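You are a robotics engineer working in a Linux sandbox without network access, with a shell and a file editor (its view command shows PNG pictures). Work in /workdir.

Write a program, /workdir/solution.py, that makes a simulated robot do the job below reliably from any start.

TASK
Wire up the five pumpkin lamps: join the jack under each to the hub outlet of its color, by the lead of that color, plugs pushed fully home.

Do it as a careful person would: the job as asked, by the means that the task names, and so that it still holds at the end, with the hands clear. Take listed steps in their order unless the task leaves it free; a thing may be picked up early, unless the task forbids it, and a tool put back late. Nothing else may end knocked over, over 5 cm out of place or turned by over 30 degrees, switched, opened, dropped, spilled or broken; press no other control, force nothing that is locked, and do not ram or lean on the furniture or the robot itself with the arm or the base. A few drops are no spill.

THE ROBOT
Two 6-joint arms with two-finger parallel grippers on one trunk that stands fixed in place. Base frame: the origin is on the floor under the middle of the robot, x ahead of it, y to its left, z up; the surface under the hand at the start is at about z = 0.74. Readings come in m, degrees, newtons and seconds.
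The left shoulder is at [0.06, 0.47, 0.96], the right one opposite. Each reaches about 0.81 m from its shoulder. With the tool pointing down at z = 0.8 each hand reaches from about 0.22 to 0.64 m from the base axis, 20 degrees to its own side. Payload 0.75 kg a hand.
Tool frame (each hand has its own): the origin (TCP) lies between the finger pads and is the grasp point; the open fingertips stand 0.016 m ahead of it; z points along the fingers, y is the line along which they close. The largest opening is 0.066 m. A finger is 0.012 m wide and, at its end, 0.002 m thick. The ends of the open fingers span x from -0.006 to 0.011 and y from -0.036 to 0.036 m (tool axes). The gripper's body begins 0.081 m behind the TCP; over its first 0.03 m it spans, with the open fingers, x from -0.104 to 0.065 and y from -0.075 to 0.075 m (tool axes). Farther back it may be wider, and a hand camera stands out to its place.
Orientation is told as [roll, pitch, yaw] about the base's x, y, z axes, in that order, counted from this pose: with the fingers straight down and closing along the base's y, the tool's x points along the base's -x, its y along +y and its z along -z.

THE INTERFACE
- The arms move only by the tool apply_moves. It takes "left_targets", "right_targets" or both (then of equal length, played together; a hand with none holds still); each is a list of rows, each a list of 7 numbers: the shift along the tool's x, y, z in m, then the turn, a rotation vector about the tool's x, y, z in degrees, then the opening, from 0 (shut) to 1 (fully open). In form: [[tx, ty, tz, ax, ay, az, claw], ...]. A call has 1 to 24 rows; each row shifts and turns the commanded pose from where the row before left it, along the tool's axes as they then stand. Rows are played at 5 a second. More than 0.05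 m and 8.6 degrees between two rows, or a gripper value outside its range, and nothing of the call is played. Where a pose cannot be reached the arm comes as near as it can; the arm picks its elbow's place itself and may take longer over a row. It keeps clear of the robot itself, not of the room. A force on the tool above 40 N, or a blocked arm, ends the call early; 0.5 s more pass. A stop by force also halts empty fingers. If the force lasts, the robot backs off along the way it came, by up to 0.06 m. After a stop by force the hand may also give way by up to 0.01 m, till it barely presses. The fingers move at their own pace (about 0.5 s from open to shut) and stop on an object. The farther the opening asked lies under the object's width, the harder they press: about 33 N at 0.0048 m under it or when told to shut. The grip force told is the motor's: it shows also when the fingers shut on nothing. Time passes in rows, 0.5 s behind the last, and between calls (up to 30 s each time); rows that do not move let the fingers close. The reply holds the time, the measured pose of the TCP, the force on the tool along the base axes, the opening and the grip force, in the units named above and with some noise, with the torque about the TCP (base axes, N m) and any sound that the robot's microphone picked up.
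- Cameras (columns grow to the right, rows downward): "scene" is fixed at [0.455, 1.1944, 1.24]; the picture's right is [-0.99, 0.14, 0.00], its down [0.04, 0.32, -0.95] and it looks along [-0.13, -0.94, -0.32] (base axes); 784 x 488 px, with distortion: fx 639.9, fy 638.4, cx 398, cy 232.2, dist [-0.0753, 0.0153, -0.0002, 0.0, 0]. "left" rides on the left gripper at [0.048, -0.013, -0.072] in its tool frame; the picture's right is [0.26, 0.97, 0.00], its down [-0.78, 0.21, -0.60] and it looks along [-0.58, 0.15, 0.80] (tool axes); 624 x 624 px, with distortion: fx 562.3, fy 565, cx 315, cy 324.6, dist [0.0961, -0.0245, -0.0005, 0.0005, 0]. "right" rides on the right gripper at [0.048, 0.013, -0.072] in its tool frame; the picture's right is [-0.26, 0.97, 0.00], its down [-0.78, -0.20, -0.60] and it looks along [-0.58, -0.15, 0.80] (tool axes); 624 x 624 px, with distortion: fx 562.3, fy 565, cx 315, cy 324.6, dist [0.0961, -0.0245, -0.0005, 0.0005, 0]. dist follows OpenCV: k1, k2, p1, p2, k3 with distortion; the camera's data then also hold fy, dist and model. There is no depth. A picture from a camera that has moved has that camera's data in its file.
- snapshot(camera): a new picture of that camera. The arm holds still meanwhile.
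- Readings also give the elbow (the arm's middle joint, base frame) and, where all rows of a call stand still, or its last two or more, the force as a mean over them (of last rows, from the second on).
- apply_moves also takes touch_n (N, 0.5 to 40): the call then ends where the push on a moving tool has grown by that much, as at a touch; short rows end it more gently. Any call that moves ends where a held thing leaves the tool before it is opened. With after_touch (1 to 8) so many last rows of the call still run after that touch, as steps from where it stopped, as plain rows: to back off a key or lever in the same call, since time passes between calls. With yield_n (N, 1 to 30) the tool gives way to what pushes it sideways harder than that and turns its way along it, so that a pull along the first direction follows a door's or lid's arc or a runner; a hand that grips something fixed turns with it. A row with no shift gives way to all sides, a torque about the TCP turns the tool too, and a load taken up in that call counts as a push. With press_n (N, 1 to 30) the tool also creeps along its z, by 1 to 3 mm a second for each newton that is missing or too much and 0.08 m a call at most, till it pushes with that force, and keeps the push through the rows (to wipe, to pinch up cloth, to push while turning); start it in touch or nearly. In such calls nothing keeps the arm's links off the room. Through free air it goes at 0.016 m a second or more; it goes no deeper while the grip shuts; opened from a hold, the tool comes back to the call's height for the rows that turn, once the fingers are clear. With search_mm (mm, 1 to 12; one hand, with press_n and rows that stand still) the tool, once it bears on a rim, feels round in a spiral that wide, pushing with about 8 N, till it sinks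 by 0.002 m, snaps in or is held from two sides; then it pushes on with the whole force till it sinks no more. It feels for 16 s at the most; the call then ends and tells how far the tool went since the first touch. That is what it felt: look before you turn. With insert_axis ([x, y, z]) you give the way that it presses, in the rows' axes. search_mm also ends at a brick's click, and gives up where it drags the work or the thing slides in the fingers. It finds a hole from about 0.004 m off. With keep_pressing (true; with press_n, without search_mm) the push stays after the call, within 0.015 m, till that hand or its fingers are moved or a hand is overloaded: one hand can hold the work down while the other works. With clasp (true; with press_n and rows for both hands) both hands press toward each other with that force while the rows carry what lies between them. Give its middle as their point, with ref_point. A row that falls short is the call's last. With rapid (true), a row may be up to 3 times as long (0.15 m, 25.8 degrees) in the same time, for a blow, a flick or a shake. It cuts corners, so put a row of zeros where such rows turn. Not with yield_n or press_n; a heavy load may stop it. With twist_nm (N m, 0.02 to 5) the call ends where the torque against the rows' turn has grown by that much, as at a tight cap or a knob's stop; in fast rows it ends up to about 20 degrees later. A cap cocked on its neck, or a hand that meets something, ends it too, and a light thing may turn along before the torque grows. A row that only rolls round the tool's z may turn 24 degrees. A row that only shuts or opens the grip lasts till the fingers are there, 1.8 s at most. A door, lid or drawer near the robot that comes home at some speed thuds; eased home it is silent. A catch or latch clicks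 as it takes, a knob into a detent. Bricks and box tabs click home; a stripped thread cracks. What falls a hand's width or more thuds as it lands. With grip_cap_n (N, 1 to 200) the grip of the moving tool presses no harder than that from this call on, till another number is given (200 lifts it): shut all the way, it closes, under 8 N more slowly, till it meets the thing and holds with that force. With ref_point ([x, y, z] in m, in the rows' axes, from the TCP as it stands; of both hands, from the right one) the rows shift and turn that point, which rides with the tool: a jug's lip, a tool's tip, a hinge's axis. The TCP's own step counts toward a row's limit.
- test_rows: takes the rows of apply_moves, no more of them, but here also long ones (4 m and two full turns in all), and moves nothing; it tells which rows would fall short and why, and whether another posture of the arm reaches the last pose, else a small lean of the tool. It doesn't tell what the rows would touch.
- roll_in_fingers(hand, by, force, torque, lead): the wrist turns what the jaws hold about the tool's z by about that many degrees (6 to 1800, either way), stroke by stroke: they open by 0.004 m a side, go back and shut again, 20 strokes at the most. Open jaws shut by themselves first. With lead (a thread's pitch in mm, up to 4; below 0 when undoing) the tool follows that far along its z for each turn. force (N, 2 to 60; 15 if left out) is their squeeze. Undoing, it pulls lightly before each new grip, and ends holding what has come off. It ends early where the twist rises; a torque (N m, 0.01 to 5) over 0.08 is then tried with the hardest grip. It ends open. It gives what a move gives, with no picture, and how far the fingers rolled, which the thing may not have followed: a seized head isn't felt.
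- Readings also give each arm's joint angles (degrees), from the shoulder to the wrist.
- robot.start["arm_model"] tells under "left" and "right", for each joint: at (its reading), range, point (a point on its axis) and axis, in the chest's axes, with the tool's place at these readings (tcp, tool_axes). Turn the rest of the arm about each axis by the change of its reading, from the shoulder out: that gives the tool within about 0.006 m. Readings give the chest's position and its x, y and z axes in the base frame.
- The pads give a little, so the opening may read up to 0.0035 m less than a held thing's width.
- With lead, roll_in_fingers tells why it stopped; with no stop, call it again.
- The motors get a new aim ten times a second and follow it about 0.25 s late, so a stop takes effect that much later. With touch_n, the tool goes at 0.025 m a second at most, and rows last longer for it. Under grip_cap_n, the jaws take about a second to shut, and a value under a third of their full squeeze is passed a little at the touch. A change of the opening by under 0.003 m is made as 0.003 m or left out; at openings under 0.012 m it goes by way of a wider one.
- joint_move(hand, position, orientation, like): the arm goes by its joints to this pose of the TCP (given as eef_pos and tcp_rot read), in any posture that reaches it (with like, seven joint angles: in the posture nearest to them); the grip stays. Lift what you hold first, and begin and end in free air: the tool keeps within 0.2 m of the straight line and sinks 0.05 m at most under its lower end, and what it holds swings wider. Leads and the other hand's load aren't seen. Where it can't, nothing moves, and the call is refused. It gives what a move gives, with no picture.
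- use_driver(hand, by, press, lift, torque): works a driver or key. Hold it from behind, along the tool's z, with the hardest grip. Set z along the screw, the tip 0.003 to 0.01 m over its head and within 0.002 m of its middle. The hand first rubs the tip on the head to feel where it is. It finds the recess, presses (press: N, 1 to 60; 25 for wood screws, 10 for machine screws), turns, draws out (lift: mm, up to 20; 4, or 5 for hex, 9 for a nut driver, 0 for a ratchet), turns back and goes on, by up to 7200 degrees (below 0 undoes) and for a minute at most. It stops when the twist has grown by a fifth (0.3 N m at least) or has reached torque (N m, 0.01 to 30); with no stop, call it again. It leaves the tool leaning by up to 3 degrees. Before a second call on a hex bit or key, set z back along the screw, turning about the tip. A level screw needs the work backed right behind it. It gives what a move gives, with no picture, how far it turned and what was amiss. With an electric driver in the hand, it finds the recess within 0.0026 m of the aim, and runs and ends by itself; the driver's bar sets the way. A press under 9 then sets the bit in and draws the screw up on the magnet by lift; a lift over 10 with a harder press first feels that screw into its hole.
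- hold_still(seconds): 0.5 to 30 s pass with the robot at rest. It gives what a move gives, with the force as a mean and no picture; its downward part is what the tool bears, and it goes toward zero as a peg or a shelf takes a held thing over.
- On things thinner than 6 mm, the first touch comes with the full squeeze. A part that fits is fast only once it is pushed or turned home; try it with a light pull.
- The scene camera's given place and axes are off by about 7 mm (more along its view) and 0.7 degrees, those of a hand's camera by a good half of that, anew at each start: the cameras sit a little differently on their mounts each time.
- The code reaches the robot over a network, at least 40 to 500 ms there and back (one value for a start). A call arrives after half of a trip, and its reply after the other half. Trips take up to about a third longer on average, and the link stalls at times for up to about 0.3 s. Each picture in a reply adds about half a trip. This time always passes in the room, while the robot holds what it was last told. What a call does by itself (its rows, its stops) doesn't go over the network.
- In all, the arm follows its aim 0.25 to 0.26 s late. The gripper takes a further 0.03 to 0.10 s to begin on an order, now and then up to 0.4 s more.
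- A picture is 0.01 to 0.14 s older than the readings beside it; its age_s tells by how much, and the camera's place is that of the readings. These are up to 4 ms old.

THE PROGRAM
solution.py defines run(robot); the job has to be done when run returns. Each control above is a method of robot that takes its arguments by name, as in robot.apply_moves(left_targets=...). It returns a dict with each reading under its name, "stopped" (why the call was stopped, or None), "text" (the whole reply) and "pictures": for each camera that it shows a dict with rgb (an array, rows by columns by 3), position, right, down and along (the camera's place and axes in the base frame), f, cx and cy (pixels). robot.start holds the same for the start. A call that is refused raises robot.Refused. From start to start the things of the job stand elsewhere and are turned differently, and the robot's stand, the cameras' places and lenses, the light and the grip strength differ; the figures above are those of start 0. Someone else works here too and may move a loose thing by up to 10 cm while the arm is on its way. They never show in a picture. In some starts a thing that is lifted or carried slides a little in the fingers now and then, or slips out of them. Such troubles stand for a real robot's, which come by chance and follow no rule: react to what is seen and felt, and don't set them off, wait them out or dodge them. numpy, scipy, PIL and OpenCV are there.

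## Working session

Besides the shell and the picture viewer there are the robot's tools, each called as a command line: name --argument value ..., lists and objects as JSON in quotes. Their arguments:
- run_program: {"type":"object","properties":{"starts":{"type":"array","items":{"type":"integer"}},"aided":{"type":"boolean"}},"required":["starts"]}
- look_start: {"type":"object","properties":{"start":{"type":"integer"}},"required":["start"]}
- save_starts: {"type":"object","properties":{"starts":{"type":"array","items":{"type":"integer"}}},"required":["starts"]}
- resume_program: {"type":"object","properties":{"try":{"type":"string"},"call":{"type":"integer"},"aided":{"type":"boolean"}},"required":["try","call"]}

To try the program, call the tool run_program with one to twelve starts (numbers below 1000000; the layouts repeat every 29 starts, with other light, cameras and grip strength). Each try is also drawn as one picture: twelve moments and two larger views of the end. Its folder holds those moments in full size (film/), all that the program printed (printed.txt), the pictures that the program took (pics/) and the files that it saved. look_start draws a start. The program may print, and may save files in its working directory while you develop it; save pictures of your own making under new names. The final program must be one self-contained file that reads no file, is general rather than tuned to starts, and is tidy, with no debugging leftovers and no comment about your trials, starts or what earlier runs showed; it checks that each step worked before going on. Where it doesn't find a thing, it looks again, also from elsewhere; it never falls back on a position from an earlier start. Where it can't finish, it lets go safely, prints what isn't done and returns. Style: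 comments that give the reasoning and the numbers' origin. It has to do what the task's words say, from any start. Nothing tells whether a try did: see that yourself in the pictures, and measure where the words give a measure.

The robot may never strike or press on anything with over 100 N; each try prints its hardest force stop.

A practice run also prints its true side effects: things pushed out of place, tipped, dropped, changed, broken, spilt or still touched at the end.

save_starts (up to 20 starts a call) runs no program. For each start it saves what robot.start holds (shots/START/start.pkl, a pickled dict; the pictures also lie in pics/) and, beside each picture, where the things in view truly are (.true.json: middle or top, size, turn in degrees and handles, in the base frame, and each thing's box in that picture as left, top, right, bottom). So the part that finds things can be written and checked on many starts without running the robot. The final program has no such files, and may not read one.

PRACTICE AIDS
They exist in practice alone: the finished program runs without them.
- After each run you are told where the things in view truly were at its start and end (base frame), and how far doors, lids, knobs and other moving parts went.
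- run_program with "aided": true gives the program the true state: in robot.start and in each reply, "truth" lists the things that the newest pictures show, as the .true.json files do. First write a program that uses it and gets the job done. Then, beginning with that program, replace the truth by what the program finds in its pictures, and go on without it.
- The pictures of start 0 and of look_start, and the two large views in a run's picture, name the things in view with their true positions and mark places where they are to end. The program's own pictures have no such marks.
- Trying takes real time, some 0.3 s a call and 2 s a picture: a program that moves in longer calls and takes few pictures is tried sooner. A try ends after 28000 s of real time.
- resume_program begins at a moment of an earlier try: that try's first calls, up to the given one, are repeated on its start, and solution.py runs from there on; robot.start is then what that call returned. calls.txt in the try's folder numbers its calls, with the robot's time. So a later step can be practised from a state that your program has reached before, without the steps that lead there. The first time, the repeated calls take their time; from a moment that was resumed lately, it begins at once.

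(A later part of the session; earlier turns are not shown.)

```bash
cd /workdir && wc -l src/*.py && cat src/10_base.py src/20_plug.py
```

```text
  369 src/10_base.py
  218 src/20_plug.py
  175 src/25_close.py
  121 src/30_arm.py
   55 src/35_room.py
  165 src/40_survey.py
   94 src/45_table.py
  142 src/50_hand.py
  305 src/60_work.py
 1644 total
import numpy as np
import cv2
from scipy.ndimage import map_coordinates
from scipy.optimize import linear_sum_assignment

HANDS = ("left", "right")
SIDE = {"left": 1, "right": -1}
EX, EY, EZ = np.eye(3)
rad = np.radians

TABLE_Z = 0.74
RING_R = 0.013
# Ring middles in the frame of the fixture (origin: the hub's middle outlet, x into the holes):
# five outlets at a pitch of 48 mm, and five jacks at 130 mm, 59 mm behind and 54 mm above them.
SLOTS = np.array([[0, 0.048 * i, 0] for i in range(-2, 3)]
                 + [[0.0594, 0.130 * i, 0.0543] for i in range(-2, 3)])
OUTLET_Z = TABLE_Z + 0.030


# ---------------------------------------------------------------- geometry

def unit(v):
    return v / np.linalg.norm(v, axis=-1, keepdims=True)


def turn(v):
    """Rotation matrix of a rotation vector."""
    return cv2.Rodrigues(np.asarray(v, float))[0]


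def turn_of(R):
    """Rotation vector of a rotation matrix."""
    v = np.array([R[2, 1] - R[1, 2], R[0, 2] - R[2, 0], R[1, 0] - R[0, 1]]) / 2
    s, c = np.linalg.norm(v), (np.trace(R) - 1) / 2
    if s < 1e-4:
        return v if c > 0 else cv2.Rodrigues(R)[0].ravel()
    return v / s * np.arctan2(s, c)


def rot_x(a):
    c, s = np.cos(a), np.sin(a)
    return np.array([[1, 0, 0], [0, c, -s], [0, s, c]])


def rot_y(a):
    c, s = np.cos(a), np.sin(a)
    return np.array([[c, 0, s], [0, 1, 0], [-s, 0, c]])


def rot_z(a):
    c, s = np.cos(a), np.sin(a)
    return np.array([[c, -s, 0], [s, c, 0], [0, 0, 1]])


def pose(p, R=np.eye(3)):
    M = np.eye(4)
    M[:3, :3], M[:3, 3] = R, p
    return M


def inverse(M):
    return pose(-M[:3, 3] @ M[:3, :3], M[:3, :3].T)


def apply(M, points):
    return np.asarray(points) @ M[:3, :3].T + M[:3, 3]


def shifted(M, d):
    return pose(M[:3, 3] + d, M[:3, :3])


def nearest_rotation(A):
    u, _, vt = np.linalg.svd(A)
    return u @ vt


def angle_between(a, b):
    return np.arctan2(np.linalg.norm(np.cross(a, b)), a @ b)


DOWN = np.diag([-1.0, 1.0, -1.0])  # the tool's axes at roll = pitch = yaw = 0


def hand_axes(yaw, tilt, lean=0.0):
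    """Tool axes facing along yaw, the wrist tilted back by tilt and leaned to the right by lean."""
    return rot_z(yaw) @ rot_x(lean) @ rot_y(-tilt) @ DOWN


def solve(residual, x, step, rounds):
    """Gauss-Newton with Cauchy weights; residual(x) gives (errors, width of the weight for each)."""
    x = np.array(x, float)
    for _ in range(rounds):
        e, width = residual(x)
        J = np.stack([residual(x + d)[0] - e for d in np.eye(len(x)) * step], 1) / step
        w = 1 / (1 + (e / width) ** 2)
        x -= np.linalg.solve(J.T @ (J * w[:, None]) + 1e-6 * np.eye(len(x)), J.T @ (e * w))
    return x


class Chain:
    """Closed-form kinematics of one arm (waist, shoulder, elbow, spherical wrist), from its arm_model."""

    def __init__(self, start, hand):
        model = start["arm_model"][hand]
        chest = np.array(start["chest position"])
        point = np.array(model["point"]) + chest
        self.tool_at_start = pose(np.array(model["tcp"]) + chest, nearest_rotation(np.array(model["tool_axes"]).T))
        self.sign = np.sign(model["axis"][0][2])
        self.shoulder = point[1]
        at = rad(model["at"])
        self.upper = (rot_z(self.sign * at[0]) @ rot_y(at[1])).T @ (point[3] - point[1]) * [1, 0, 1]
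        self.fore = np.linalg.norm(point[5] - point[3])
        self.hand = np.linalg.norm(self.tool_at_start[:3, 3] - point[5])
        self.range = rad(model["range"])[[0, 1, 3, 4, 5, 6]]  # the model's third joint is a dummy

    def forward(self, q):
        R = rot_z(self.sign * q[0]) @ rot_y(q[1])
        p = self.shoulder + R @ self.upper
        R = R @ rot_y(q[2])
        p = p + R[:, 2] * self.fore
        R = R @ rot_z(self.sign * q[3]) @ rot_y(q[4]) @ rot_z(self.sign * q[5])
        return pose(p + R[:, 2] * self.hand, R)

    def backward(self, M):
        """Joint angles with the elbow up and the wrist bent down, or None out of reach."""
        w = M[:3, 3] - M[:3, 2] * self.hand - self.shoulder
        a, kink = np.linalg.norm(self.upper), np.arctan2(self.upper[0], self.upper[2])
        c = (w @ w - a * a - self.fore ** 2) / (2 * a * self.fore)
        if abs(c) > 1:
            return None
        bend = np.arccos(c)
        waist = np.arctan2(w[1], w[0])
        lift = np.arctan2(np.hypot(w[0], w[1]), w[2]) - np.arctan2(self.fore * np.sin(bend), a + self.fore * c)
        W = (rot_z(waist) @ rot_y(lift + bend)).T @ M[:3, :3]
        return np.array([self.sign * waist, lift - kink, bend + kink, self.sign * np.arctan2(W[1, 2], W[0, 2]),
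                         np.arccos(np.clip(W[2, 2], -1, 1)), self.sign * np.arctan2(W[2, 1], -W[2, 0])])


# ---------------------------------------------------------------- pictures

class Picture:
    """A camera's picture with its lens model; `told` is the camera's pose by the readings."""

    def __init__(self, data):
        self.rgb = np.ascontiguousarray(data["rgb"], np.float32)
        self.K = np.array([[data["f"], 0, data["cx"]], [0, data.get("fy", data["f"]), data["cy"]], [0, 0, 1.0]])
        self.dist = np.array(data.get("dist", np.zeros(5)), float)
        self.told = pose(data["position"], nearest_rotation(np.array([data["right"], data["down"], data["along"]]).T))

    def project(self, points, camera):
        c = (np.asarray(points) - camera[:3, 3]) @ camera[:3, :3]
        z = np.maximum(c[..., 2], 1e-3)
        x, y = c[..., 0] / z, c[..., 1] / z
        r = np.minimum(x * x + y * y, 1.5)  # the lens polynomial folds back far outside the picture
        k1, k2, p1, p2, k3 = self.dist
        g = 1 + r * (k1 + r * (k2 + r * k3))
        u, v = x * g + 2 * p1 * x * y + p2 * (r + 2 * x * x), y * g + p1 * (r + 2 * y * y) + 2 * p2 * x * y
        return np.stack([self.K[0, 0] * u + self.K[0, 2], self.K[1, 1] * v + self.K[1, 2]], -1)

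    def rays(self, pixels):
        """Camera-frame rays with z = 1."""
        n = cv2.undistortPoints(np.asarray(pixels, float).reshape(-1, 1, 2), self.K, self.dist)[:, 0]
        return np.c_[n, np.ones(len(n))]

    def inside(self, pixels, margin=2):
        h, w = self.rgb.shape[:2]
        u, v = pixels[..., 0], pixels[..., 1]
        return (u >= margin) & (v >= margin) & (u < w - 1 - margin) & (v < h - 1 - margin)


def sample(image, pixels):
    at = [pixels[..., 1], pixels[..., 0]]
    if image.ndim == 2:
        return map_coordinates(image, at, order=1, mode="nearest")
    return np.stack([sample(image[..., k], pixels) for k in range(image.shape[2])], -1)


def strongest_fall(profiles, steps):
    """Place (to a fraction of a step) and steepness of the sharpest drop in each row."""
    slope = cv2.GaussianBlur(-np.gradient(profiles, axis=1).astype(np.float32), (9, 1), 1.6)
    i, k = np.arange(len(slope)), np.clip(slope.argmax(1), 1, len(steps) - 2)
    a, b, c = slope[i, k - 1], slope[i, k], slope[i, k + 1]
    part = np.clip((a - c) / np.minimum(2 * (a - 2 * b + c), -1e-6), -1, 1)
    return steps[k] + part * (steps[1] - steps[0]), b


AROUND = np.linspace(0, 2 * np.pi, 48, endpoint=False)
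RING = RING_R * np.stack([0 * AROUND, np.cos(AROUND), np.sin(AROUND)], 1)


def ellipse_points(ellipse, t, scale=1.0):
    (cx, cy), (a, b), tilt = ellipse
    x, y, c, s = a / 2 * np.cos(t) * scale, b / 2 * np.sin(t) * scale, np.cos(rad(tilt)), np.sin(rad(tilt))
    return np.stack([cx + x * c - y * s, cy + x * s + y * c], -1)


def ellipse_misfit(ellipse, points):
    centre, (a, b), tilt = ellipse
    x, y = ((points - centre) @ rot_z(rad(tilt))[:2, :2]).T
    return np.abs(1 - 1 / np.maximum(np.hypot(2 * x / a, 2 * y / b), 1e-6)) * np.hypot(x, y)


def middle_and_size(outline):
    """Centroid and equal-area radius of closed outlines, shape (..., n, 2)."""
    x, y = outline[..., 0], outline[..., 1]
    x1, y1 = np.roll(x, -1, -1), np.roll(y, -1, -1)
    cross = x * y1 - x1 * y
    area = cross.sum(-1) / 2
    return np.stack([((x + x1) * cross).sum(-1) / 6 / area, ((y + y1) * cross).sum(-1) / 6 / area,
                     np.sqrt(np.abs(area) / np.pi)], -1)


def colour_name(rgb):
    """By hue and saturation; the bounds lie midway between the five paints."""
    hue, saturation, _ = cv2.cvtColor(np.float32([[rgb]]) / 255, cv2.COLOR_RGB2HSV)[0, 0]
    if saturation < 0.33:
        return "white"
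    return "orange" if hue < 35 or hue > 345 else "yellow" if hue < 70 else "green" if hue < 180 else "purple"


def find_rings(pic):
    """Whole rings: evenly coloured ellipses with a dark hole. Gives (colour, middle and size on the plane z = 1)."""
    smooth = cv2.GaussianBlur(pic.rgb, (0, 0), 0.9)
    found, middles = [], []
    for channel in range(3):
        for level in 22 * 1.23 ** np.arange(10):
            mask = (smooth[..., channel] > level).astype(np.uint8)
            outlines, tree = cv2.findContours(mask, cv2.RETR_CCOMP, cv2.CHAIN_APPROX_NONE)
            for i, outline in enumerate(outlines):
                if not 40 < len(outline) < 900 or tree[0, i, 3] >= 0 or tree[0, i, 2] < 0:
                    continue
                e = cv2.fitEllipse(outline)
                if min(e[1]) < 10 or ellipse_misfit(e, outline[:, 0]).mean() > 0.6:
                    continue
                if any(np.hypot(*np.subtract(e[0], m)) < 6 for m in middles):
                    continue
                paint = sample(smooth, ellipse_points(e, AROUND[:, None], np.array([0.5, 0.65, 0.8]))).reshape(-1, 3)
                colour = np.median(paint, 0)
                hole = sample(smooth, ellipse_points(e, AROUND, 0.08)).max(-1).min()
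                if hole > 0.75 * colour.max() or np.percentile(np.abs(paint - colour).max(1), 85) > 0.2 * colour.max() + 4:
                    continue
                # The edge lies where the colour is half way between the paint and its ground.
                rim = ellipse_points(e, AROUND)
                out = unit(np.roll(rim, -1, 0) - np.roll(rim, 1, 0))[:, ::-1] * [1, -1]
                steps = np.linspace(-3.5, 3.5, 15)
                across = sample(pic.rgb, rim[:, None] + out[:, None] * steps[:, None])
                ground = across[:, -2:].mean(1, keepdims=True)
                gap = across[:, :2].mean(1, keepdims=True) - ground
                share = np.clip(((across - ground) * gap).sum(-1) / ((gap ** 2).sum(-1) + 1e-6), -0.2, 1.2)
                rim = rim + out * (steps[0] + (share[:, 1:] + share[:, :-1]).sum(1) * 0.25)[:, None]
                e = cv2.fitEllipse(rim.astype(np.float32))
                if pic.inside(rim, 3).all() and np.percentile(ellipse_misfit(e, rim), 90) < 0.6:
                    middles.append(e[0])
                    found.append((colour_name(colour), middle_and_size(pic.rays(ellipse_points(e, AROUND))[:, :2])))
    return found


# Three straight edges of a finger's outline as its hand's camera sees it (back, tip, front), in the
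# tool frame, y counted outward from half the opening. Triangulated from pictures at several openings.
FINGER_EDGES = 1e-3 * np.array([[[13.5, 13.25, -10], [8.3, 1.98, 16]],
                                [[8.3, -0.08, 16], [-1.5, -0.14, 16]],
                                [[-1.5, -0.14, 16], [-10.8, 2.44, -10]]])


def finger_outline(pic, mount, width):
    """Pixels along both fingers' edges, and the normals that point off the fingers."""
    share = np.linspace(0.1, 0.9, 10)[:, None]
    points, normals = [], []
    for side in (-1, 1):
        for a, b in (FINGER_EDGES + [0, width / 2, 0]) * [1, side, 1]:
            p = pic.project(a + share * (b - a), mount)
            points.append(p)
            normals.append(np.tile(unit(p[-1] - p[0])[::-1] * [-side, side], (len(p), 1)))
    return np.vstack(points), np.vstack(normals)


def remounted(mount, change):
    return pose(mount[:3, 3] + change[:3], mount[:3, :3] @ turn(change[3:]))


MOUNT_SPREAD = np.array([0.004] * 3 + [0.005] * 3)  # about half of 7 mm and 0.7 degrees, as specified


def find_finger_edges(pic, mount, width):
    """The dark fingers against the table tell how the camera really sits. Gives edge points and normals."""
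    grey = pic.rgb.mean(-1)
    points, normals = finger_outline(pic, mount, width)

    def contrast(change):
        p = finger_outline(pic, remounted(mount, change), width)[0]
        return (sample(grey, p + 7 * normals) - sample(grey, p - 7 * normals)).sum()

    grid = np.arange(-0.014, 0.0141, 0.002)
    change = max((np.r_[mount[:3, :3] @ [a, b, c], 0, 0, 0] for a in grid for b in grid for c in grid[1::4]), key=contrast)
    for reach in (14, 9, 5, 3):
        points, normals = finger_outline(pic, remounted(mount, change), width)
        steps = np.arange(-reach, reach + 0.1, 0.5)
        offset, steep = strongest_fall(-sample(grey, points[:, None] + normals[:, None] * steps[:, None]), steps)
        edges, good = points + normals * offset[:, None], (steep > 3) & pic.inside(points, 5)

        def residual(x):
            e = ((finger_outline(pic, remounted(mount, x), width)[0] - edges) * normals).sum(1)[good]
            return np.r_[e, x / MOUNT_SPREAD], np.r_[np.full(len(e), reach / 5), np.full(6, 1e3)]

        change = solve(residual, change, 1e-6, 3)
    good[good] = np.abs(residual(change)[0][:-6]) < 1
    return (edges, normals * good[:, None]) if good.mean() > 0.7 else None


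class Calibration:
    """What lies between an arm's readings and the room: joint offsets, a shift of its base, the camera's seat."""

    # Expected sizes: the readings are told to be off by some millimetres and 2 to 6 degrees, mostly at the wrist.
    SPREAD = np.r_[rad([1, 0.5, 0.5, 3, 1.5, 3]), 0.005, 0.005, 0.002, MOUNT_SPREAD]

    def __init__(self, start, hand):
        self.chain = Chain(start, hand)
        self.told_mount = inverse(self.chain.tool_at_start) @ Picture(start["pictures"][hand]).told
        self.x = np.zeros(15)
        self.finger_views = []
        self.ring_views = []

    def mount(self, x=None):
        return remounted(self.told_mount, (self.x if x is None else x)[9:])

    def tool(self, q, x=None):
        x = self.x if x is None else x
        return shifted(self.chain.forward(q + x[:6]), x[6:9])

    def camera(self, q, x=None):
        return self.tool(q, x) @ self.mount(x)

    def joints(self, M):
        """The readings at which the tool truly has the pose M."""
        q = self.chain.backward(shifted(M, -self.x[6:9]))
        return None if q is None else q - self.x[:6]

    def joints_of(self, pic):
        return self.chain.backward(pic.told @ inverse(self.told_mount))

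    def errors(self, x, fixture):
        """Misfit of everything this arm's camera has seen, in units of about a pixel."""
        e = [np.zeros(0)]
        for pic, width, edges, normals in self.finger_views:
            e.append(((finger_outline(pic, self.mount(x), width)[0] - edges) * normals).sum(1))
        for q, slots, seen in self.ring_views:
            c = apply(inverse(self.camera(q, x)) @ fixture, SLOTS[slots, None] + RING)
            # Sizes are measured five times finer than the arm repeats its place.
            e.append(((middle_and_size(c[..., :2] / c[..., 2:]) - seen) * 560 * [1, 1, 5]).ravel())
        return np.concatenate(e)


def fixture_pose(f):
    return pose([f[0], f[1], OUTLET_Z], rot_z(f[2]))


def adjust(calibrations, fixture, widths):
    """Fit both arms and the fixture's place (x, y, yaw) to all views together."""
    def residual(x):
        e = np.concatenate([c.errors(x[15 * i:15 * i + 15], fixture_pose(x[30:])) for i, c in enumerate(calibrations)])
        prior = np.r_[x[:30] / np.tile(Calibration.SPREAD, 2), (x[30:] - fixture) / [0.1, 0.1, 0.1]]
        return np.r_[e, prior], np.r_[np.full(len(e), width), np.full(33, 1e3)]

    x = np.r_[calibrations[0].x, calibrations[1].x, fixture]
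    for width in widths:
        x = solve(residual, x, 1e-6, 1)
    calibrations[0].x, calibrations[1].x = x[:15], x[15:30]
    return x[30:]


# ---------------------------------------------------------------- plugs in pictures

COLOURS = ("white", "yellow", "purple", "orange", "green")
# A plug along its axis, counted from the barrel's front face, measured in calibrated pictures.
PIN_L, PIN_R = 0.010, 0.00275
BARREL_L, BARREL_R = 0.026, 0.006
TAIL_L, TAIL_R = 0.036, (0.0042, 0.0026)
CORD_R = 0.0018
LYING_Z = TABLE_Z + BARREL_R


def tints(rgb):
    """log R/G, log B/G and log G: the first two don't change in a shadow."""
    log = np.log(rgb + 3)
    return np.stack([log[..., 0] - log[..., 1], log[..., 2] - log[..., 1], log[..., 1]], -1)


def table_tint(pic, before=None):
    """The bare wood's tint, against which the paints are judged whatever the light and the camera's cast."""
    t = tints(cv2.resize(pic.rgb, None, fx=1 / 6, fy=1 / 6, interpolation=cv2.INTER_AREA)).reshape(-1, 3)
    usual, slack = ([0.18, -0.31], 0.15) if before is None else (before[:2], 0.08)
    t = t[(np.abs(t[:, :2] - usual) < slack).all(1)]
    if len(t):
        t = t[t[:, 2] > np.percentile(t[:, 2], 90) - 0.6]
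    return np.median(t, 0) if len(t) > 800 or (before is None and len(t)) else before


def paint_masks(pic, table):
    """For each colour, how much each pixel looks like it (0 to 1). Relative to the wood, the paints' tints are
    green (-0.6, -0.2), orange (0.5, -0.7), yellow (0, -0.75), purple (0.3, 0.9) and white (-0.12, 0.21)."""
    red, blue, light = np.moveaxis(tints(cv2.GaussianBlur(pic.rgb, (0, 0), 1.0)) - np.float32(table), -1, 0)

    def over(x, level, soft):
        return np.clip((x - level) / soft + 0.5, 0, 1)

    return {
        "green": over(-red, 0.32, 0.25) * over(-blue, -0.15, 0.1) * over(light, -1.9, 0.4),
        "orange": over(red, 0.3, 0.16) * over(-blue, 0.35, 0.25) * over(light, -1.6, 0.4),
        "yellow": over(-blue, 0.42, 0.3) * over(-np.abs(red - 0.02), -0.22, 0.1) * over(light, -1.1, 0.4),
        "purple": over(blue, 0.5, 0.3) * over(red, 0.05, 0.1) * over(light, -2.2, 0.4),
        "white": (over(blue - 0.6 * red, 0.14, 0.12) * over(-blue, -0.45, 0.1) * over(-np.abs(red + 0.1), -0.16, 0.08)
                  * over(light, -0.65, 0.3)),
    }


def direction(yaw, pitch=0.0):
    return np.array([np.cos(yaw) * np.cos(pitch), np.sin(yaw) * np.cos(pitch), np.sin(pitch)])


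def plug_frame(face, axis, eye):
    """x along the plug, z toward the eye."""
    side = unit(np.cross(eye - face, axis))
    return pose(face, np.stack([axis, side, np.cross(axis, side)], 1))


def plug_edges(eye):
    """The painted body's visible edges in the plug's frame: points, their directions, and which of them are on
    the silhouette."""
    def ring(s, r, a):
        return np.stack([s + 0 * a, r * np.sin(a), r * np.cos(a)], 1)

    graze = np.arccos(min(BARREL_R / max(eye[2], 1e-6), 1))
    points, along = [], []
    for a in (-graze, graze):
        s = np.r_[np.linspace(-BARREL_L + 0.002, -0.001, 12), np.linspace(-BARREL_L - 0.001, -TAIL_L + 0.001, 6)]
        points.append(ring(s, np.interp(s, [-TAIL_L, -BARREL_L, -BARREL_L + 1e-4], [*TAIL_R[::-1], BARREL_R]), a + 0 * s))
        along.append(np.tile(-np.sign(a) * EX, (len(s), 1)))
    # An end that faces away shows its upper rim against the ground, one that faces the eye its lower rim; from
    # behind, the upper rims of the tail show as well.
    rims = [(0, BARREL_R, 1, 14, eye[0] < 0), (-BARREL_L + 0.0004, BARREL_R - 0.0003, -1, 14, eye[0] > -BARREL_L),
            (-TAIL_L, TAIL_R[1], -1, 8, eye[0] > -TAIL_L)]
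    if eye[0] < -TAIL_L:
        rims += [(-BARREL_L, TAIL_R[0], -1, 8, True), (-TAIL_L, TAIL_R[1], -1, 8, True)]
    for s, r, out, n, upper in rims:
        a = np.linspace(-1.3, 1.3, n) + (0 if upper else np.pi)
        points.append(ring(s, r, a))
        along.append(np.stack([0 * a, np.cos(a), -np.sin(a)], 1) * out * (1 if upper else -1))
    points, along = np.vstack(points), np.vstack(along)
    steps = np.linspace(-0.02, 0.02, 41)
    near = points[:, None] + unit(points - eye)[:, None] * steps[:, None]
    body = np.interp(near[..., 0], [-0.06, -TAIL_L, -TAIL_L + 1e-4, -BARREL_L, -BARREL_L + 1e-4, -1e-4, 0],
                     [CORD_R + 0.001, CORD_R + 0.001, TAIL_R[1], TAIL_R[0], BARREL_R, BARREL_R, 0])
    outside = np.hypot(near[..., 1], near[..., 2]) > body - 0.0005
    shown = outside[:, steps < 0].all(1)
    return points[shown], along[shown], outside.all(1)[shown]


def edge_pixels(pic, camera, frame, points, along):
    """Where edge points show in the picture, and the edge's normals there (outward on the silhouette)."""
    pixels = pic.project(apply(frame, points), camera)
    return pixels, unit(pic.project(apply(frame, points + 1e-4 * along), camera) - pixels)[:, ::-1] * [-1, 1]


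def plug_outline(eye):
    points, along, outer = plug_edges(eye)
    return points[outer], along[outer]


def fit_plug(pic, camera, mask, place, x, spread, reaches, hidden=None):
    """Move the model, place(x) -> (face, axis), onto the edges of the mask; x is kept near 0 by its spread.
    Gives x and the share of the silhouette that was found."""
    x = np.array(x, float)
    for reach in reaches:
        frame = plug_frame(*place(x), camera[:3, 3])
        points, along = plug_outline(apply(inverse(frame), camera[:3, 3]))
        pixels, normals = edge_pixels(pic, camera, frame, points, along)
        steps = np.arange(-reach, reach + 0.1, 0.5 if reach < 8 else 1.0)
        line = pixels[:, None] + normals[:, None] * steps[:, None]
        offset, steep = strongest_fall(sample(mask, line), steps)
        edges = pixels + normals * offset[:, None]
        good = (steep > 0.03) & pic.inside(edges)
        if reach <= 3:
            # The mask tells which edge is the plug's; the picture itself tells its place more finely.
            fine = np.arange(-2.5, 2.6, 0.5)
            rgb = sample(pic.rgb, edges[:, None] + normals[:, None] * fine[:, None])
            gap = unit(rgb[:, :2].mean(1) - rgb[:, -2:].mean(1) + 1e-3)
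            edges += normals * strongest_fall((rgb * gap[:, None]).sum(-1), fine)[0][:, None]
        open_view = pic.inside(pixels)
        if hidden is not None:
            open_view &= sample(hidden, pixels) < 0.5
        good &= open_view

        def residual(y):
            e = ((pic.project(apply(plug_frame(*place(y), camera[:3, 3]), points), camera) - edges) * normals).sum(1)[good]
            return np.r_[e, y / spread], np.r_[np.full(len(e), max(reach / 4, 0.7)), np.full(len(y), 3.0)]

        x = solve(residual, x, 1e-6, 3)
    hit = np.abs(residual(x)[0][:-len(x)]) < 1.3
    return x, hit.sum() / max(open_view.sum(), 0.6 * len(points))


class Plug:
    """A loose plug: the middle of its barrel's front face, and the way its pin points."""

    def __init__(self, colour, face, axis, score=1.0, distance=0.0):
        self.colour, self.face, self.axis, self.score, self.distance = colour, face, axis, score, distance

    @property
    def middle(self):
        return self.face - self.axis * BARREL_L / 2

    @property
    def yaw(self):
        return np.arctan2(self.axis[1], self.axis[0])


def on_plane(pic, camera, pixels, z):
    d = pic.rays(pixels) @ camera[:3, :3].T
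    depth = (z - camera[2, 3]) / np.minimum(d[:, 2], -1e-3)
    return camera[:3, 3] + d * depth[:, None], depth


def outline_contrast(pic, camera, mask, face, axis, shifts):
    """Paint just inside less paint just outside of a plug's silhouette, for each shift of the plug."""
    frame = plug_frame(face, axis, camera[:3, 3])
    points, along = plug_outline(apply(inverse(frame), camera[:3, 3]))
    pixels, normals = edge_pixels(pic, camera, frame, points, along)
    normals *= 0.0017 * pic.K[0, 0] / np.linalg.norm(face - camera[:3, 3])
    cord = pic.project(face - axis * (TAIL_L + np.array([[0.001], [0.003], [0.005]])), camera)
    ahead = pic.project(face + axis * (PIN_L + np.array([[0.003], [0.005], [0.007]])), camera)
    moves = (pic.project(face + shifts, camera) - pic.project(face, camera))[:, None]

    def paint(p):
        p = np.clip(p + moves + 0.5, 0, np.array(mask.shape[::-1]) - 1).astype(int)
        return mask[p[..., 1], p[..., 0]].mean(1)

    return paint(pixels - normals) - paint(pixels + normals) + 0.1 * (paint(cord) - paint(ahead))


def find_plugs(pic, camera, masks, may_lie_at, hidden=None, z=LYING_Z):
    """Plugs that lie at about the height z: thick spots of paint, to which the model is then fitted."""
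    plugs = []
    for colour, mask in masks.items():
        thick = cv2.distanceTransform(np.pad((mask > 0.5).astype(np.uint8), 1), cv2.DIST_L2, 5)[1:-1, 1:-1]
        v, u = np.nonzero((thick >= cv2.dilate(thick, np.ones((7, 7)))) & (thick > 4))
        if not len(u):
            continue
        spots, depth = on_plane(pic, camera, np.c_[u, v], z)
        ratio = thick[v, u] * depth / (pic.K[0, 0] * BARREL_R)
        tried = []
        for i in np.argsort(-ratio):
            if not 0.6 < ratio[i] < 1.6 or any(np.linalg.norm(spots[i] - p) < 0.012 for p in tried):
                continue
            if not may_lie_at(spots[i]) or len(tried) > 10:
                continue
            tried.append(spots[i])
            best = (-1,)
            for yaw in rad(np.arange(0, 360, 10)):
                axis, side = direction(yaw), direction(yaw + np.pi / 2)
                shifts = np.array([axis * a + side * b for a in np.arange(0.002, 0.0241, 0.002) for b in (-0.0015, 0, 0.0015)])
                middle = axis * BARREL_L / 2
                contrast = outline_contrast(pic, camera, mask, spots[i] + middle, axis, shifts - middle)
                if contrast.max() > best[0]:
                    best = (contrast.max(), yaw, spots[i] + shifts[contrast.argmax()])
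            if best[0] < 0.4:
                continue
            plug = refine_plug(pic, camera, mask, Plug(colour, best[2], direction(best[1])), hidden)
            if plug.score > 0.5:
                plugs.append(plug)
                tried.append(plug.middle)
    plugs.sort(key=lambda p: -p.score)
    return [p for i, p in enumerate(plugs) if all(np.linalg.norm(p.middle - o.middle) > 0.009 for o in plugs[:i])]


def refine_plug(pic, camera, mask, plug, hidden=None, height_spread=0.0003):
    pitch = np.arcsin(plug.axis[2])

    def place(x):
        axis = direction(plug.yaw + x[3], pitch + x[4])
        return plug.middle + x[:3] + axis * BARREL_L / 2, axis

    distance = np.linalg.norm(plug.middle - camera[:3, 3])
    reach = 0.003 * pic.K[0, 0] / distance
    x, score = fit_plug(pic, camera, mask, place, np.zeros(5), np.array([0.02, 0.02, height_spread, 0.5, 0.03]),
                        [max(reach, 5), max(reach / 2, 4), 3, 3], hidden)
    return Plug(plug.colour, *place(x), score, distance)
```

```bash
cd /workdir && cat src/25_close.py src/30_arm.py src/35_room.py
```

```text
# ---------------------------------------------------------------- close views past the fingers

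def finger_mask(pic, mount, width, margin=3):
    """1 where a finger fills the picture: the wedge between its back and front edges."""
    mask = np.zeros(pic.rgb.shape[:2], np.uint8)
    (back, tip_back), _, (tip_front, front) = FINGER_EDGES
    share = np.linspace(0, 1.9, 12)[:, None]
    edge = np.vstack([(tip_back + share * (back - tip_back))[::-1], tip_front + share * (front - tip_front)])
    for side in (-1, 1):
        p = pic.project((edge + [0, width / 2, 0]) * [1, side, 1], mount)
        far = [p[-1] + 9 * (p[-1] - p[-3]), [312 + 3000 * side, 3000], p[0] + 9 * (p[0] - p[2])]
        cv2.fillPoly(mask, [np.int32(np.vstack([p, far]))], 1)
    return cv2.dilate(mask, np.ones((2 * margin + 1,) * 2, np.uint8))


def plug_mask(pic, camera, face, axis, margin=0.001):
    """1 where a plug and the first stretch of its cord show."""
    mask = np.zeros(pic.rgb.shape[:2], np.uint8)
    frame = plug_frame(face, axis, camera[:3, 3])
    for a, b, r in ((0, PIN_L, PIN_R), (-BARREL_L, 0, BARREL_R), (-TAIL_L - 0.02, -BARREL_L, TAIL_R[0])):
        rims = np.vstack([RING * (r + margin) / RING_R + [s, 0, 0] for s in (a - margin, b + margin)])
        cv2.fillPoly(mask, [cv2.convexHull(np.int32(pic.project(apply(frame, rims), camera)))], 1)
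    return mask


HOLE_R = 0.0032  # the dark middle of a ring


def fit_rings(pic, camera, fixture, hidden, spread):
    """The shift of the fixture (in its own axes) that lays the visible arcs of all rings and holes on their
    edges in the picture. Gives the shift, and for each slot the number of edge points that agree."""
    light = np.log(cv2.GaussianBlur(pic.rgb, (0, 0), 0.7) + 8)
    slot = np.repeat(np.arange(len(SLOTS)), 2 * len(RING))
    outer = np.tile(np.repeat([True, False], len(RING)), len(SLOTS))
    radial = np.tile(RING / RING_R, (2 * len(SLOTS), 1))
    points = SLOTS[slot] + radial * np.where(outer, RING_R, HOLE_R)[:, None]
    eye = inverse(fixture) @ camera
    x = np.zeros(3)
    for reach in (14, 8, 4, 3):
        pixels = pic.project(points + x, eye)
        tangent = unit(pic.project(points + x + 1e-4 * np.cross(EX, radial), eye) - pixels + 1e-9)
        normals = tangent[:, ::-1] * [-1, 1]
        normals *= np.sign((normals * (pic.project(points + x + 1e-4 * radial, eye) - pixels)).sum(1))[:, None]
        steps = np.arange(-reach, reach + 0.1, 0.5)
        line = pixels[:, None] + normals[:, None] * steps[:, None]
        # A ring is lighter than its ground, and its hole darker than the ring, in the strongest channel at least.
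        profiles = sample(light, line).max(-1) * np.where(outer, 1, -1)[:, None]
        offset, steep = strongest_fall(profiles, steps)
        edges = pixels + normals * offset[:, None]
        good = ((steep > 0.03) & pic.inside(edges, 3) & (sample(hidden, edges) == 0) & (sample(hidden, pixels) == 0)
                & ((points - eye[:3, 3]) @ eye[:3, 2] > 0.05) & (outer | (reach < 10)))

        def residual(y):
            e = ((pic.project(points[good] + y, eye) - edges[good]) * normals[good]).sum(1)
            return np.r_[e, y / spread], np.r_[np.full(len(e), max(reach / 5, 0.7)), np.full(3, 1e3)]

        x = solve(residual, x, 1e-6, 4)
    e = residual(x)[0][:-3]
    return x, np.bincount(slot[good][np.abs(e) < 1.5], minlength=len(SLOTS))


def edge_strength(pic):
    """For 8 directions of the normal, how much each pixel looks like a sharp edge in any colour (0 to 1).
    Close up, shade and the light thrown back by the table spoil the paints' tints, but not their edges."""
    light = np.log(cv2.GaussianBlur(pic.rgb, (0, 0), 1.2) + 25)
    du, dv = (cv2.Sobel(light, cv2.CV_32F, *order, scale=1 / 8) for order in ((1, 0), (0, 1)))
    layers = []
    for a in np.arange(8) * np.pi / 8:
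        c, s = np.float32([np.cos(a), np.sin(a)])
        across = np.linalg.norm(du * c + dv * s, axis=2) - np.linalg.norm(dv * c - du * s, axis=2)
        layers.append(np.clip(across / 0.04, 0, 1))
    return np.array(layers)


def fit_close(pic, camera, place, starts, spread, covered):
    """Lay the plug's model, place(x) -> (face, axis), on the picture's edges. The best few of the starts are
    refined; x is kept near 0 by its spread; covered(points) tells which points something may hide.
    Gives x and the share of the model's edges that was found."""
    eye, size = camera[:3, 3], np.array(pic.rgb.shape[1::-1])
    light = np.log(cv2.GaussianBlur(pic.rgb, (0, 0), 0.8) + 25)
    rough = np.array([cv2.GaussianBlur(cv2.dilate(layer, np.ones((3, 3))), (0, 0), 2) for layer in edge_strength(pic)])

    def model(x):
        frame = plug_frame(*place(x), eye)
        points, along, _ = plug_edges(apply(inverse(frame), eye))
        shown = ~covered(apply(frame, points)) & pic.inside(pic.project(apply(frame, points), camera), 4)
        return points[shown], along[shown], shown.mean()

    def merit(x, points, along):
        pixels, normals = edge_pixels(pic, camera, plug_frame(*place(x), eye), points, along)
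        u, v = np.clip(pixels + 0.5, 0, size - 1).astype(int).T
        layer = np.round(np.arctan2(normals[:, 1], normals[:, 0]) * 8 / np.pi).astype(int) % 8
        return rough[layer, v, u].sum() / max(len(u), 1) - 0.004 * ((x / spread) ** 2).sum()

    def refine(x):
        for reach in (7, 5, 3, 3):
            points, along, share = model(x)
            if share < 0.3:
                return x, 0.0
            pixels, normals = edge_pixels(pic, camera, plug_frame(*place(x), eye), points, along)
            steps = np.arange(-reach - 1, reach + 1.1, 0.5)
            line = pixels[:, None] + normals[:, None] * steps[:, None]
            beside = (normals[:, ::-1] * [-1, 1])[:, None]
            sharp = np.linalg.norm(np.gradient(sum(sample(light, line + beside * k) for k in (-1.5, 0, 1.5)) / 3, 0.5, axis=1), axis=2)
            peak = (sharp[:, 1:-1] >= sharp[:, :-2]) & (sharp[:, 1:-1] >= sharp[:, 2:])
            i, k = np.arange(len(sharp)), 1 + (peak * np.sqrt(sharp[:, 1:-1]) * np.exp(-(steps[1:-1] / reach) ** 2)).argmax(1)
            a, b, c = sharp[i, k - 1], sharp[i, k], sharp[i, k + 1]
            edges = pixels + normals * (steps[k] + 0.5 * (a - c) / np.minimum(2 * (a - 2 * b + c), -1e-9))[:, None]
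            weight = np.clip(b / 0.02 - 0.6, 0, 1) * peak.any(1)  # grain alone reaches about 0.012 a pixel

            def residual(y):
                e = ((pic.project(apply(plug_frame(*place(y), eye), points), camera) - edges) * normals).sum(1)
                return np.r_[np.clip(e, -20, 20) * weight, y / spread], np.r_[np.full(len(e), reach / 2.5), np.full(len(y), 3.0)]

            x = solve(residual, x, 1e-6, 3)
        e = residual(x)[0][:-len(x)]
        return x, (weight * (np.abs(e) < 1.6)).mean() * min(share / 0.6, 1)

    points, along, _ = model(0 * spread)
    starts = sorted(starts, key=lambda x: -merit(x, points, along))
    return max((refine(x) for x in starts[:6]), key=lambda fit: fit[1] - 0.004 * ((fit[0] / spread) ** 2).sum())


def lattice(*axes):
    return np.stack(np.meshgrid(*axes), -1).reshape(-1, len(axes))


def fit_lying(pic, camera, plug, hidden, slack):
    """A lying plug measured from close by; it was known to about `slack`. It may rest on a cord, up to 4 mm high."""
    side = np.cross(EZ, plug.axis)

    def place(x):
        axis = direction(plug.yaw + x[3], x[4])
        middle = plug.middle * [1, 1, 0] + plug.axis * x[0] + side * x[1] + EZ * (LYING_Z + x[2])
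        return middle + axis * BARREL_L / 2, axis

    span = np.arange(-2 * slack, 2.01 * slack, 0.001)
    x, score = fit_close(pic, camera, place, lattice(span, span, [0, 0.002], rad([-6, 0, 6]), 0),
                         np.array([slack, slack, 0.0012, 0.1, 0.04]), lambda points: sample(hidden, pic.project(points, camera)) > 0)
    return Plug(plug.colour, *place(x), score)


PINCH_Z = 0.0145  # the fingers lean inward, so they bear on a barrel just behind their ends


def held_pose(face, axis):
    """A held plug's frame in the tool's: x along the pin, y across the jaws, z toward the wrist."""
    y = unit(EY - axis * axis[1]) * -np.sign(axis[0])
    return pose(face, np.stack([axis, y, np.cross(axis, y)], 1))


def behind_fingers(points, eye, width):
    """Which points of the tool's frame a finger hides from the eye. Its inner face slopes outward by 1 in 11."""
    x, y, z = np.moveaxis(points[:, None] + (eye - points)[:, None] * np.linspace(0.02, 0.7, 35)[:, None], -1, 0)
    low, high, outer = (np.interp(z, FINGER[:, 0], FINGER[:, k]) for k in (1, 2, 3))
    out = np.abs(y) - width / 2
    return ((z < FINGER[-1, 0]) & (x > low) & (x < high) & (out > (FINGER[-1, 0] - z) / 11) & (out < outer)).any(1)


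def fit_held(pic, mount, width, held):
    """Where the plug now sits in the fingers, starting from `held`. Between the fingertips it can slide and pivot
    about the line of the pinch, so those are searched widely. Gives (pose, score)."""
    face, (axis, side, up) = held[:3, 3], held[:3, :3].T
    lever = np.clip((face - [0.003, 0, PINCH_Z]) @ axis, 0.003, BARREL_L)

    def place(x):
        turned = turn(side * x[3] + up * x[4]) @ axis
        return face - axis * lever + side * x[1] + up * x[2] + turned * (lever + x[0]), turned

    starts = lattice(np.arange(-8, 9, 2) / 1000, 0, np.arange(-3, 4.1, 0.7) / 1000, rad(np.arange(-20, 21, 2.5)), 0)
    x, score = fit_close(pic, mount, place, starts, np.array([0.004, 0.0006, 0.002, 0.15, 0.02]),
                         lambda points: behind_fingers(points, mount[:3, 3], width))
    return held_pose(*place(x)), score


# ---------------------------------------------------------------- moving an arm

FULL_OPENING = 0.066
# Half the width of each joint's dead band: how far its command must lead before friction lets it move.
DEAD_BAND = rad([0.33, 0.72, 0.5, 0.22, 0.22, 0.3])
# The joints' ranges less a margin; also the elbow stays 30 degrees from straight and the wrist 15 from its
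# singular line, where small steps of the tool need large ones of the joints.
Q_MIN, Q_MAX = rad([-120, -95, 41, -160, 15, -168]), rad([120, 67, 160, 160, 121, 168])


class Setback(Exception):
    """A step didn't work; the hand is made free and the work is planned anew."""


class Arm:
    """Moves one arm to true poses. `aim` follows the robot's commanded pose, `lead` where in its dead band each
    joint's command stands."""

    def __init__(self, robot, hand):
        self.robot, self.hand, self.side = robot, hand, SIDE[hand]
        self.cal = Calibration(robot.start, hand)
        self.chain = self.cal.chain
        self.opening = FULL_OPENING
        self.table = None
        self.read(robot.start)
        self.aim, self.lead = self.q.copy(), np.zeros(6)

    def read(self, reply):
        roll, pitch, yaw = rad(reply[self.hand + "_tcp_rot"])
        told = pose(reply[self.hand + "_eef_pos"], rot_z(yaw) @ rot_y(pitch) @ rot_x(roll) @ DOWN)
        self.q = self.chain.backward(told)
        if self.q is None:
            self.q = rad(reply[self.hand + "_joint angles"])[[0, 1, 3, 4, 5, 6]]
        self.width = reply[self.hand + "_width"]
        self.force = np.array(reply[self.hand + "_contact_force"])
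        self.text = reply.get("text", "")

    @property
    def tool(self):
        return self.cal.tool(self.q)

    def reach(self, M, slack=0.0):
        """Joint angles for the true pose M, or None if they come too near a limit."""
        q = self.cal.joints(M)
        return q if q is not None and (q > Q_MIN - slack).all() and (q < Q_MAX + slack).all() else None

    def jacobian(self, point):
        """Shift of a point of the tool, and the tool's turn, for each joint."""
        now, nudged = self.tool, [self.cal.tool(self.q + d) for d in np.eye(6) * 1e-6]
        return np.array([np.r_[apply(M, point) - apply(now, point), turn_of(M[:3, :3] @ now[:3, :3].T)]
                         for M in nudged]).T / 1e-6

    def play(self, aims):
        """Send the joint aims as rows."""
        aims, rows = [self.aim, *aims], []
        while len(rows) < len(aims) - 1:
            a, b = aims[len(rows):len(rows) + 2]
            step = inverse(self.chain.forward(a)) @ self.chain.forward(b)
            row = np.r_[step[:3, 3], np.degrees(turn_of(step[:3, :3])), self.opening / FULL_OPENING]
            if np.linalg.norm(row[:3]) > 0.049 or np.linalg.norm(row[3:6]) > 8.5:  # the limits of a row
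                aims.insert(len(rows) + 1, (a + b) / 2)
            else:
                rows.append(row.tolist())
        for i in range(0, len(rows), 24):
            before = self.q
            reply = self.robot.apply_moves(**{self.hand + "_targets": rows[i:i + 24]})
            self.read(reply)
            odd(self)  #dbg
            if reply["stopped"]:
                self.aim, self.lead = self.q.copy(), np.zeros(6)
                raise Setback(f"the {self.hand} arm was stopped: {reply['stopped']}")
            aim = aims[min(i + 24, len(rows))]
            self.lead = np.clip(self.lead + (aim - self.aim) - (self.q - before), -DEAD_BAND, DEAD_BAND)
            self.aim = aim

    def between(self, qa, qb, step):
        """Joint angles that take the TCP straight from qa to qb. The hand turns as in a joint move, which is
        always the way round that the wrist allows."""
        marks = [self.chain.forward(qa + (qb - qa) * t) for t in np.linspace(0, 1, 5)]
        a, b = marks[0][:3, 3], marks[-1][:3, 3]
        swing = sum(np.linalg.norm(turn_of(M[:3, :3].T @ N[:3, :3])) for M, N in zip(marks, marks[1:]))
        n = int(np.ceil(max(np.linalg.norm(b - a) / step, swing / rad(7), 1)))
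        path = []
        for t in np.arange(1, n + 1) / n:
            q = qa + (qb - qa) * t
            straight = self.chain.backward(pose(a + (b - a) * t, self.chain.forward(q)[:3, :3]))
            path.append(q if straight is None else straight)
        return path

    def go(self, *targets, step=0.035):
        """Through true poses. The command leads each joint by its dead band, the way it last has to go."""
        goals = [self.reach(M, rad(6)) for M in targets]
        if any(goal is None for goal in goals):
            raise Setback(f"out of the {self.hand} arm's reach")
        # A free arm is never farther from its command than friction and sag allow.
        self.aim = self.q + np.clip(self.aim - self.q, -rad(3), rad(3))
        offset = self.aim - self.q - self.lead
        aims, last, lead = [self.aim], self.q, self.lead
        for goal in goals:
            way = goal - last
            share = np.clip(np.abs(way) / rad(0.12), 0, 1)
            lead = lead + share * (np.sign(way) * DEAD_BAND - lead)
            aims += self.between(aims[-1], goal + offset + lead, step)
            last = goal
        self.play(aims[1:])

    def grip(self, opening):
        self.opening = opening
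        self.play([self.aim] * 2)

    def look(self):
        """A picture, and the camera's true pose. The pause first lets the arm come to rest."""
        self.play([self.aim])
        pic = Picture(self.robot.snapshot(camera=self.hand)["pictures"][self.hand])
        pic.q = self.cal.joints_of(pic)
        if pic.q is None:
            pic.q = self.q
        self.table = table_tint(pic, self.table)
        return pic, self.cal.camera(pic.q)


# ---------------------------------------------------------------- room for the hand

def box(x, y, z):
    return np.array([x, y, z], float).T


def box_edges(bounds, step=0.008):
    """Points along the twelve edges of a box."""
    axes = [np.linspace(a, b, int((b - a) / step) + 2) for a, b in bounds.T]
    grid = np.stack(np.meshgrid(*axes), -1).reshape(-1, 3)
    return grid[((grid == bounds[0]) | (grid == bounds[1])).sum(1) >= 2]


def box_distance(points, boxes):
    """The least distance of any point from any box; below 0 inside."""
    out = np.maximum(boxes[:, :1] - points, points - boxes[:, 1:])
    return (np.linalg.norm(np.maximum(out, 0), axis=2) + np.minimum(out.max(2), 0)).min()


# The hand in its tool frame, from the specification and from its silhouettes in the other hand's camera:
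# rail, bracket, camera, wrist; and a finger's z, least x, greatest x and outer y beyond half the opening.
HAND_BODY = np.vstack([box_edges(box((-0.036, 0.036), (-0.075, 0.075), (-0.100, -0.081))),
                       box_edges(box((-0.114, -0.036), (-0.026, 0.026), (-0.135, -0.100))),
                       box_edges(box((0.036, 0.065), (-0.026, 0.026), (-0.092, -0.070))),
                       box_edges(box((-0.030, 0.030), (-0.030, 0.030), (-0.230, -0.135)), 0.02)])
FINGER = 1e-3 * np.array([[-81, -28, 28, 28], [-55, -27, 27, 26], [-10, -13, 14, 13.3], [16, -1.5, 8.3, 2]])
TIP_CORNERS = np.array([[-0.0015, 0, 0.016], [0.0083, 0, 0.016]])

# The robot's own bench and the arms' feet, in the base frame.
BENCH = np.array([box((-0.3, 0.18), (-0.63, 0.63), (0.78, 0.838)),
                  box((-0.1, 0.135), (0.395, 0.545), (0.83, 0.99)), box((-0.1, 0.135), (-0.545, -0.395), (0.83, 0.99))])
# In the fixture's frame: the hub, its switch, the riser, the row of pumpkins (flanks, crowns) and their stems.
FIXTURE = np.array([box((0, 0.06), (-0.122, 0.122), (-0.03, 0.03)), box((0.02, 0.046), (-0.115, -0.07), (0.03, 0.04)),
                    box((0.0594, 0.2), (-0.34, 0.34), (-0.03, 0.077)), box((0.066, 0.19), (-0.32, 0.32), (0.077, 0.145)),
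                    box((0.085, 0.17), (-0.31, 0.31), (0.145, 0.175)), box((0.11, 0.14), (-0.28, 0.28), (0.175, 0.2))])
TABLE_DEPTH = 0.27  # from the hub's face to the table's near edge


def finger_points(opening):
    z = np.linspace(FINGER[0, 0], FINGER[-1, 0], 13)
    low, high, outer = (np.interp(z, FINGER[:, 0], FINGER[:, k]) for k in (1, 2, 3))
    return np.vstack([np.c_[low + (high - low) * share, side * (opening / 2 + outer), z]
                      for share in (0, 0.5, 1) for side in (-1, 1)])


def seated_box(slot):
    """A plug that sits in a slot, in the fixture's frame."""
    return SLOTS[slot] + box((-TAIL_L, 0), (-BARREL_R, BARREL_R), (-BARREL_R, BARREL_R))


def strain(q):
    """How awkward a posture is: a nearly straight elbow or wrist makes the arm soft and its steps coarse."""
    return max(rad(65) - q[2], 0) ** 2 * 12 + max(rad(32) - q[4], 0) ** 2 * 12 + max(abs(q[5]) - rad(140), 0) ** 2 * 4
```

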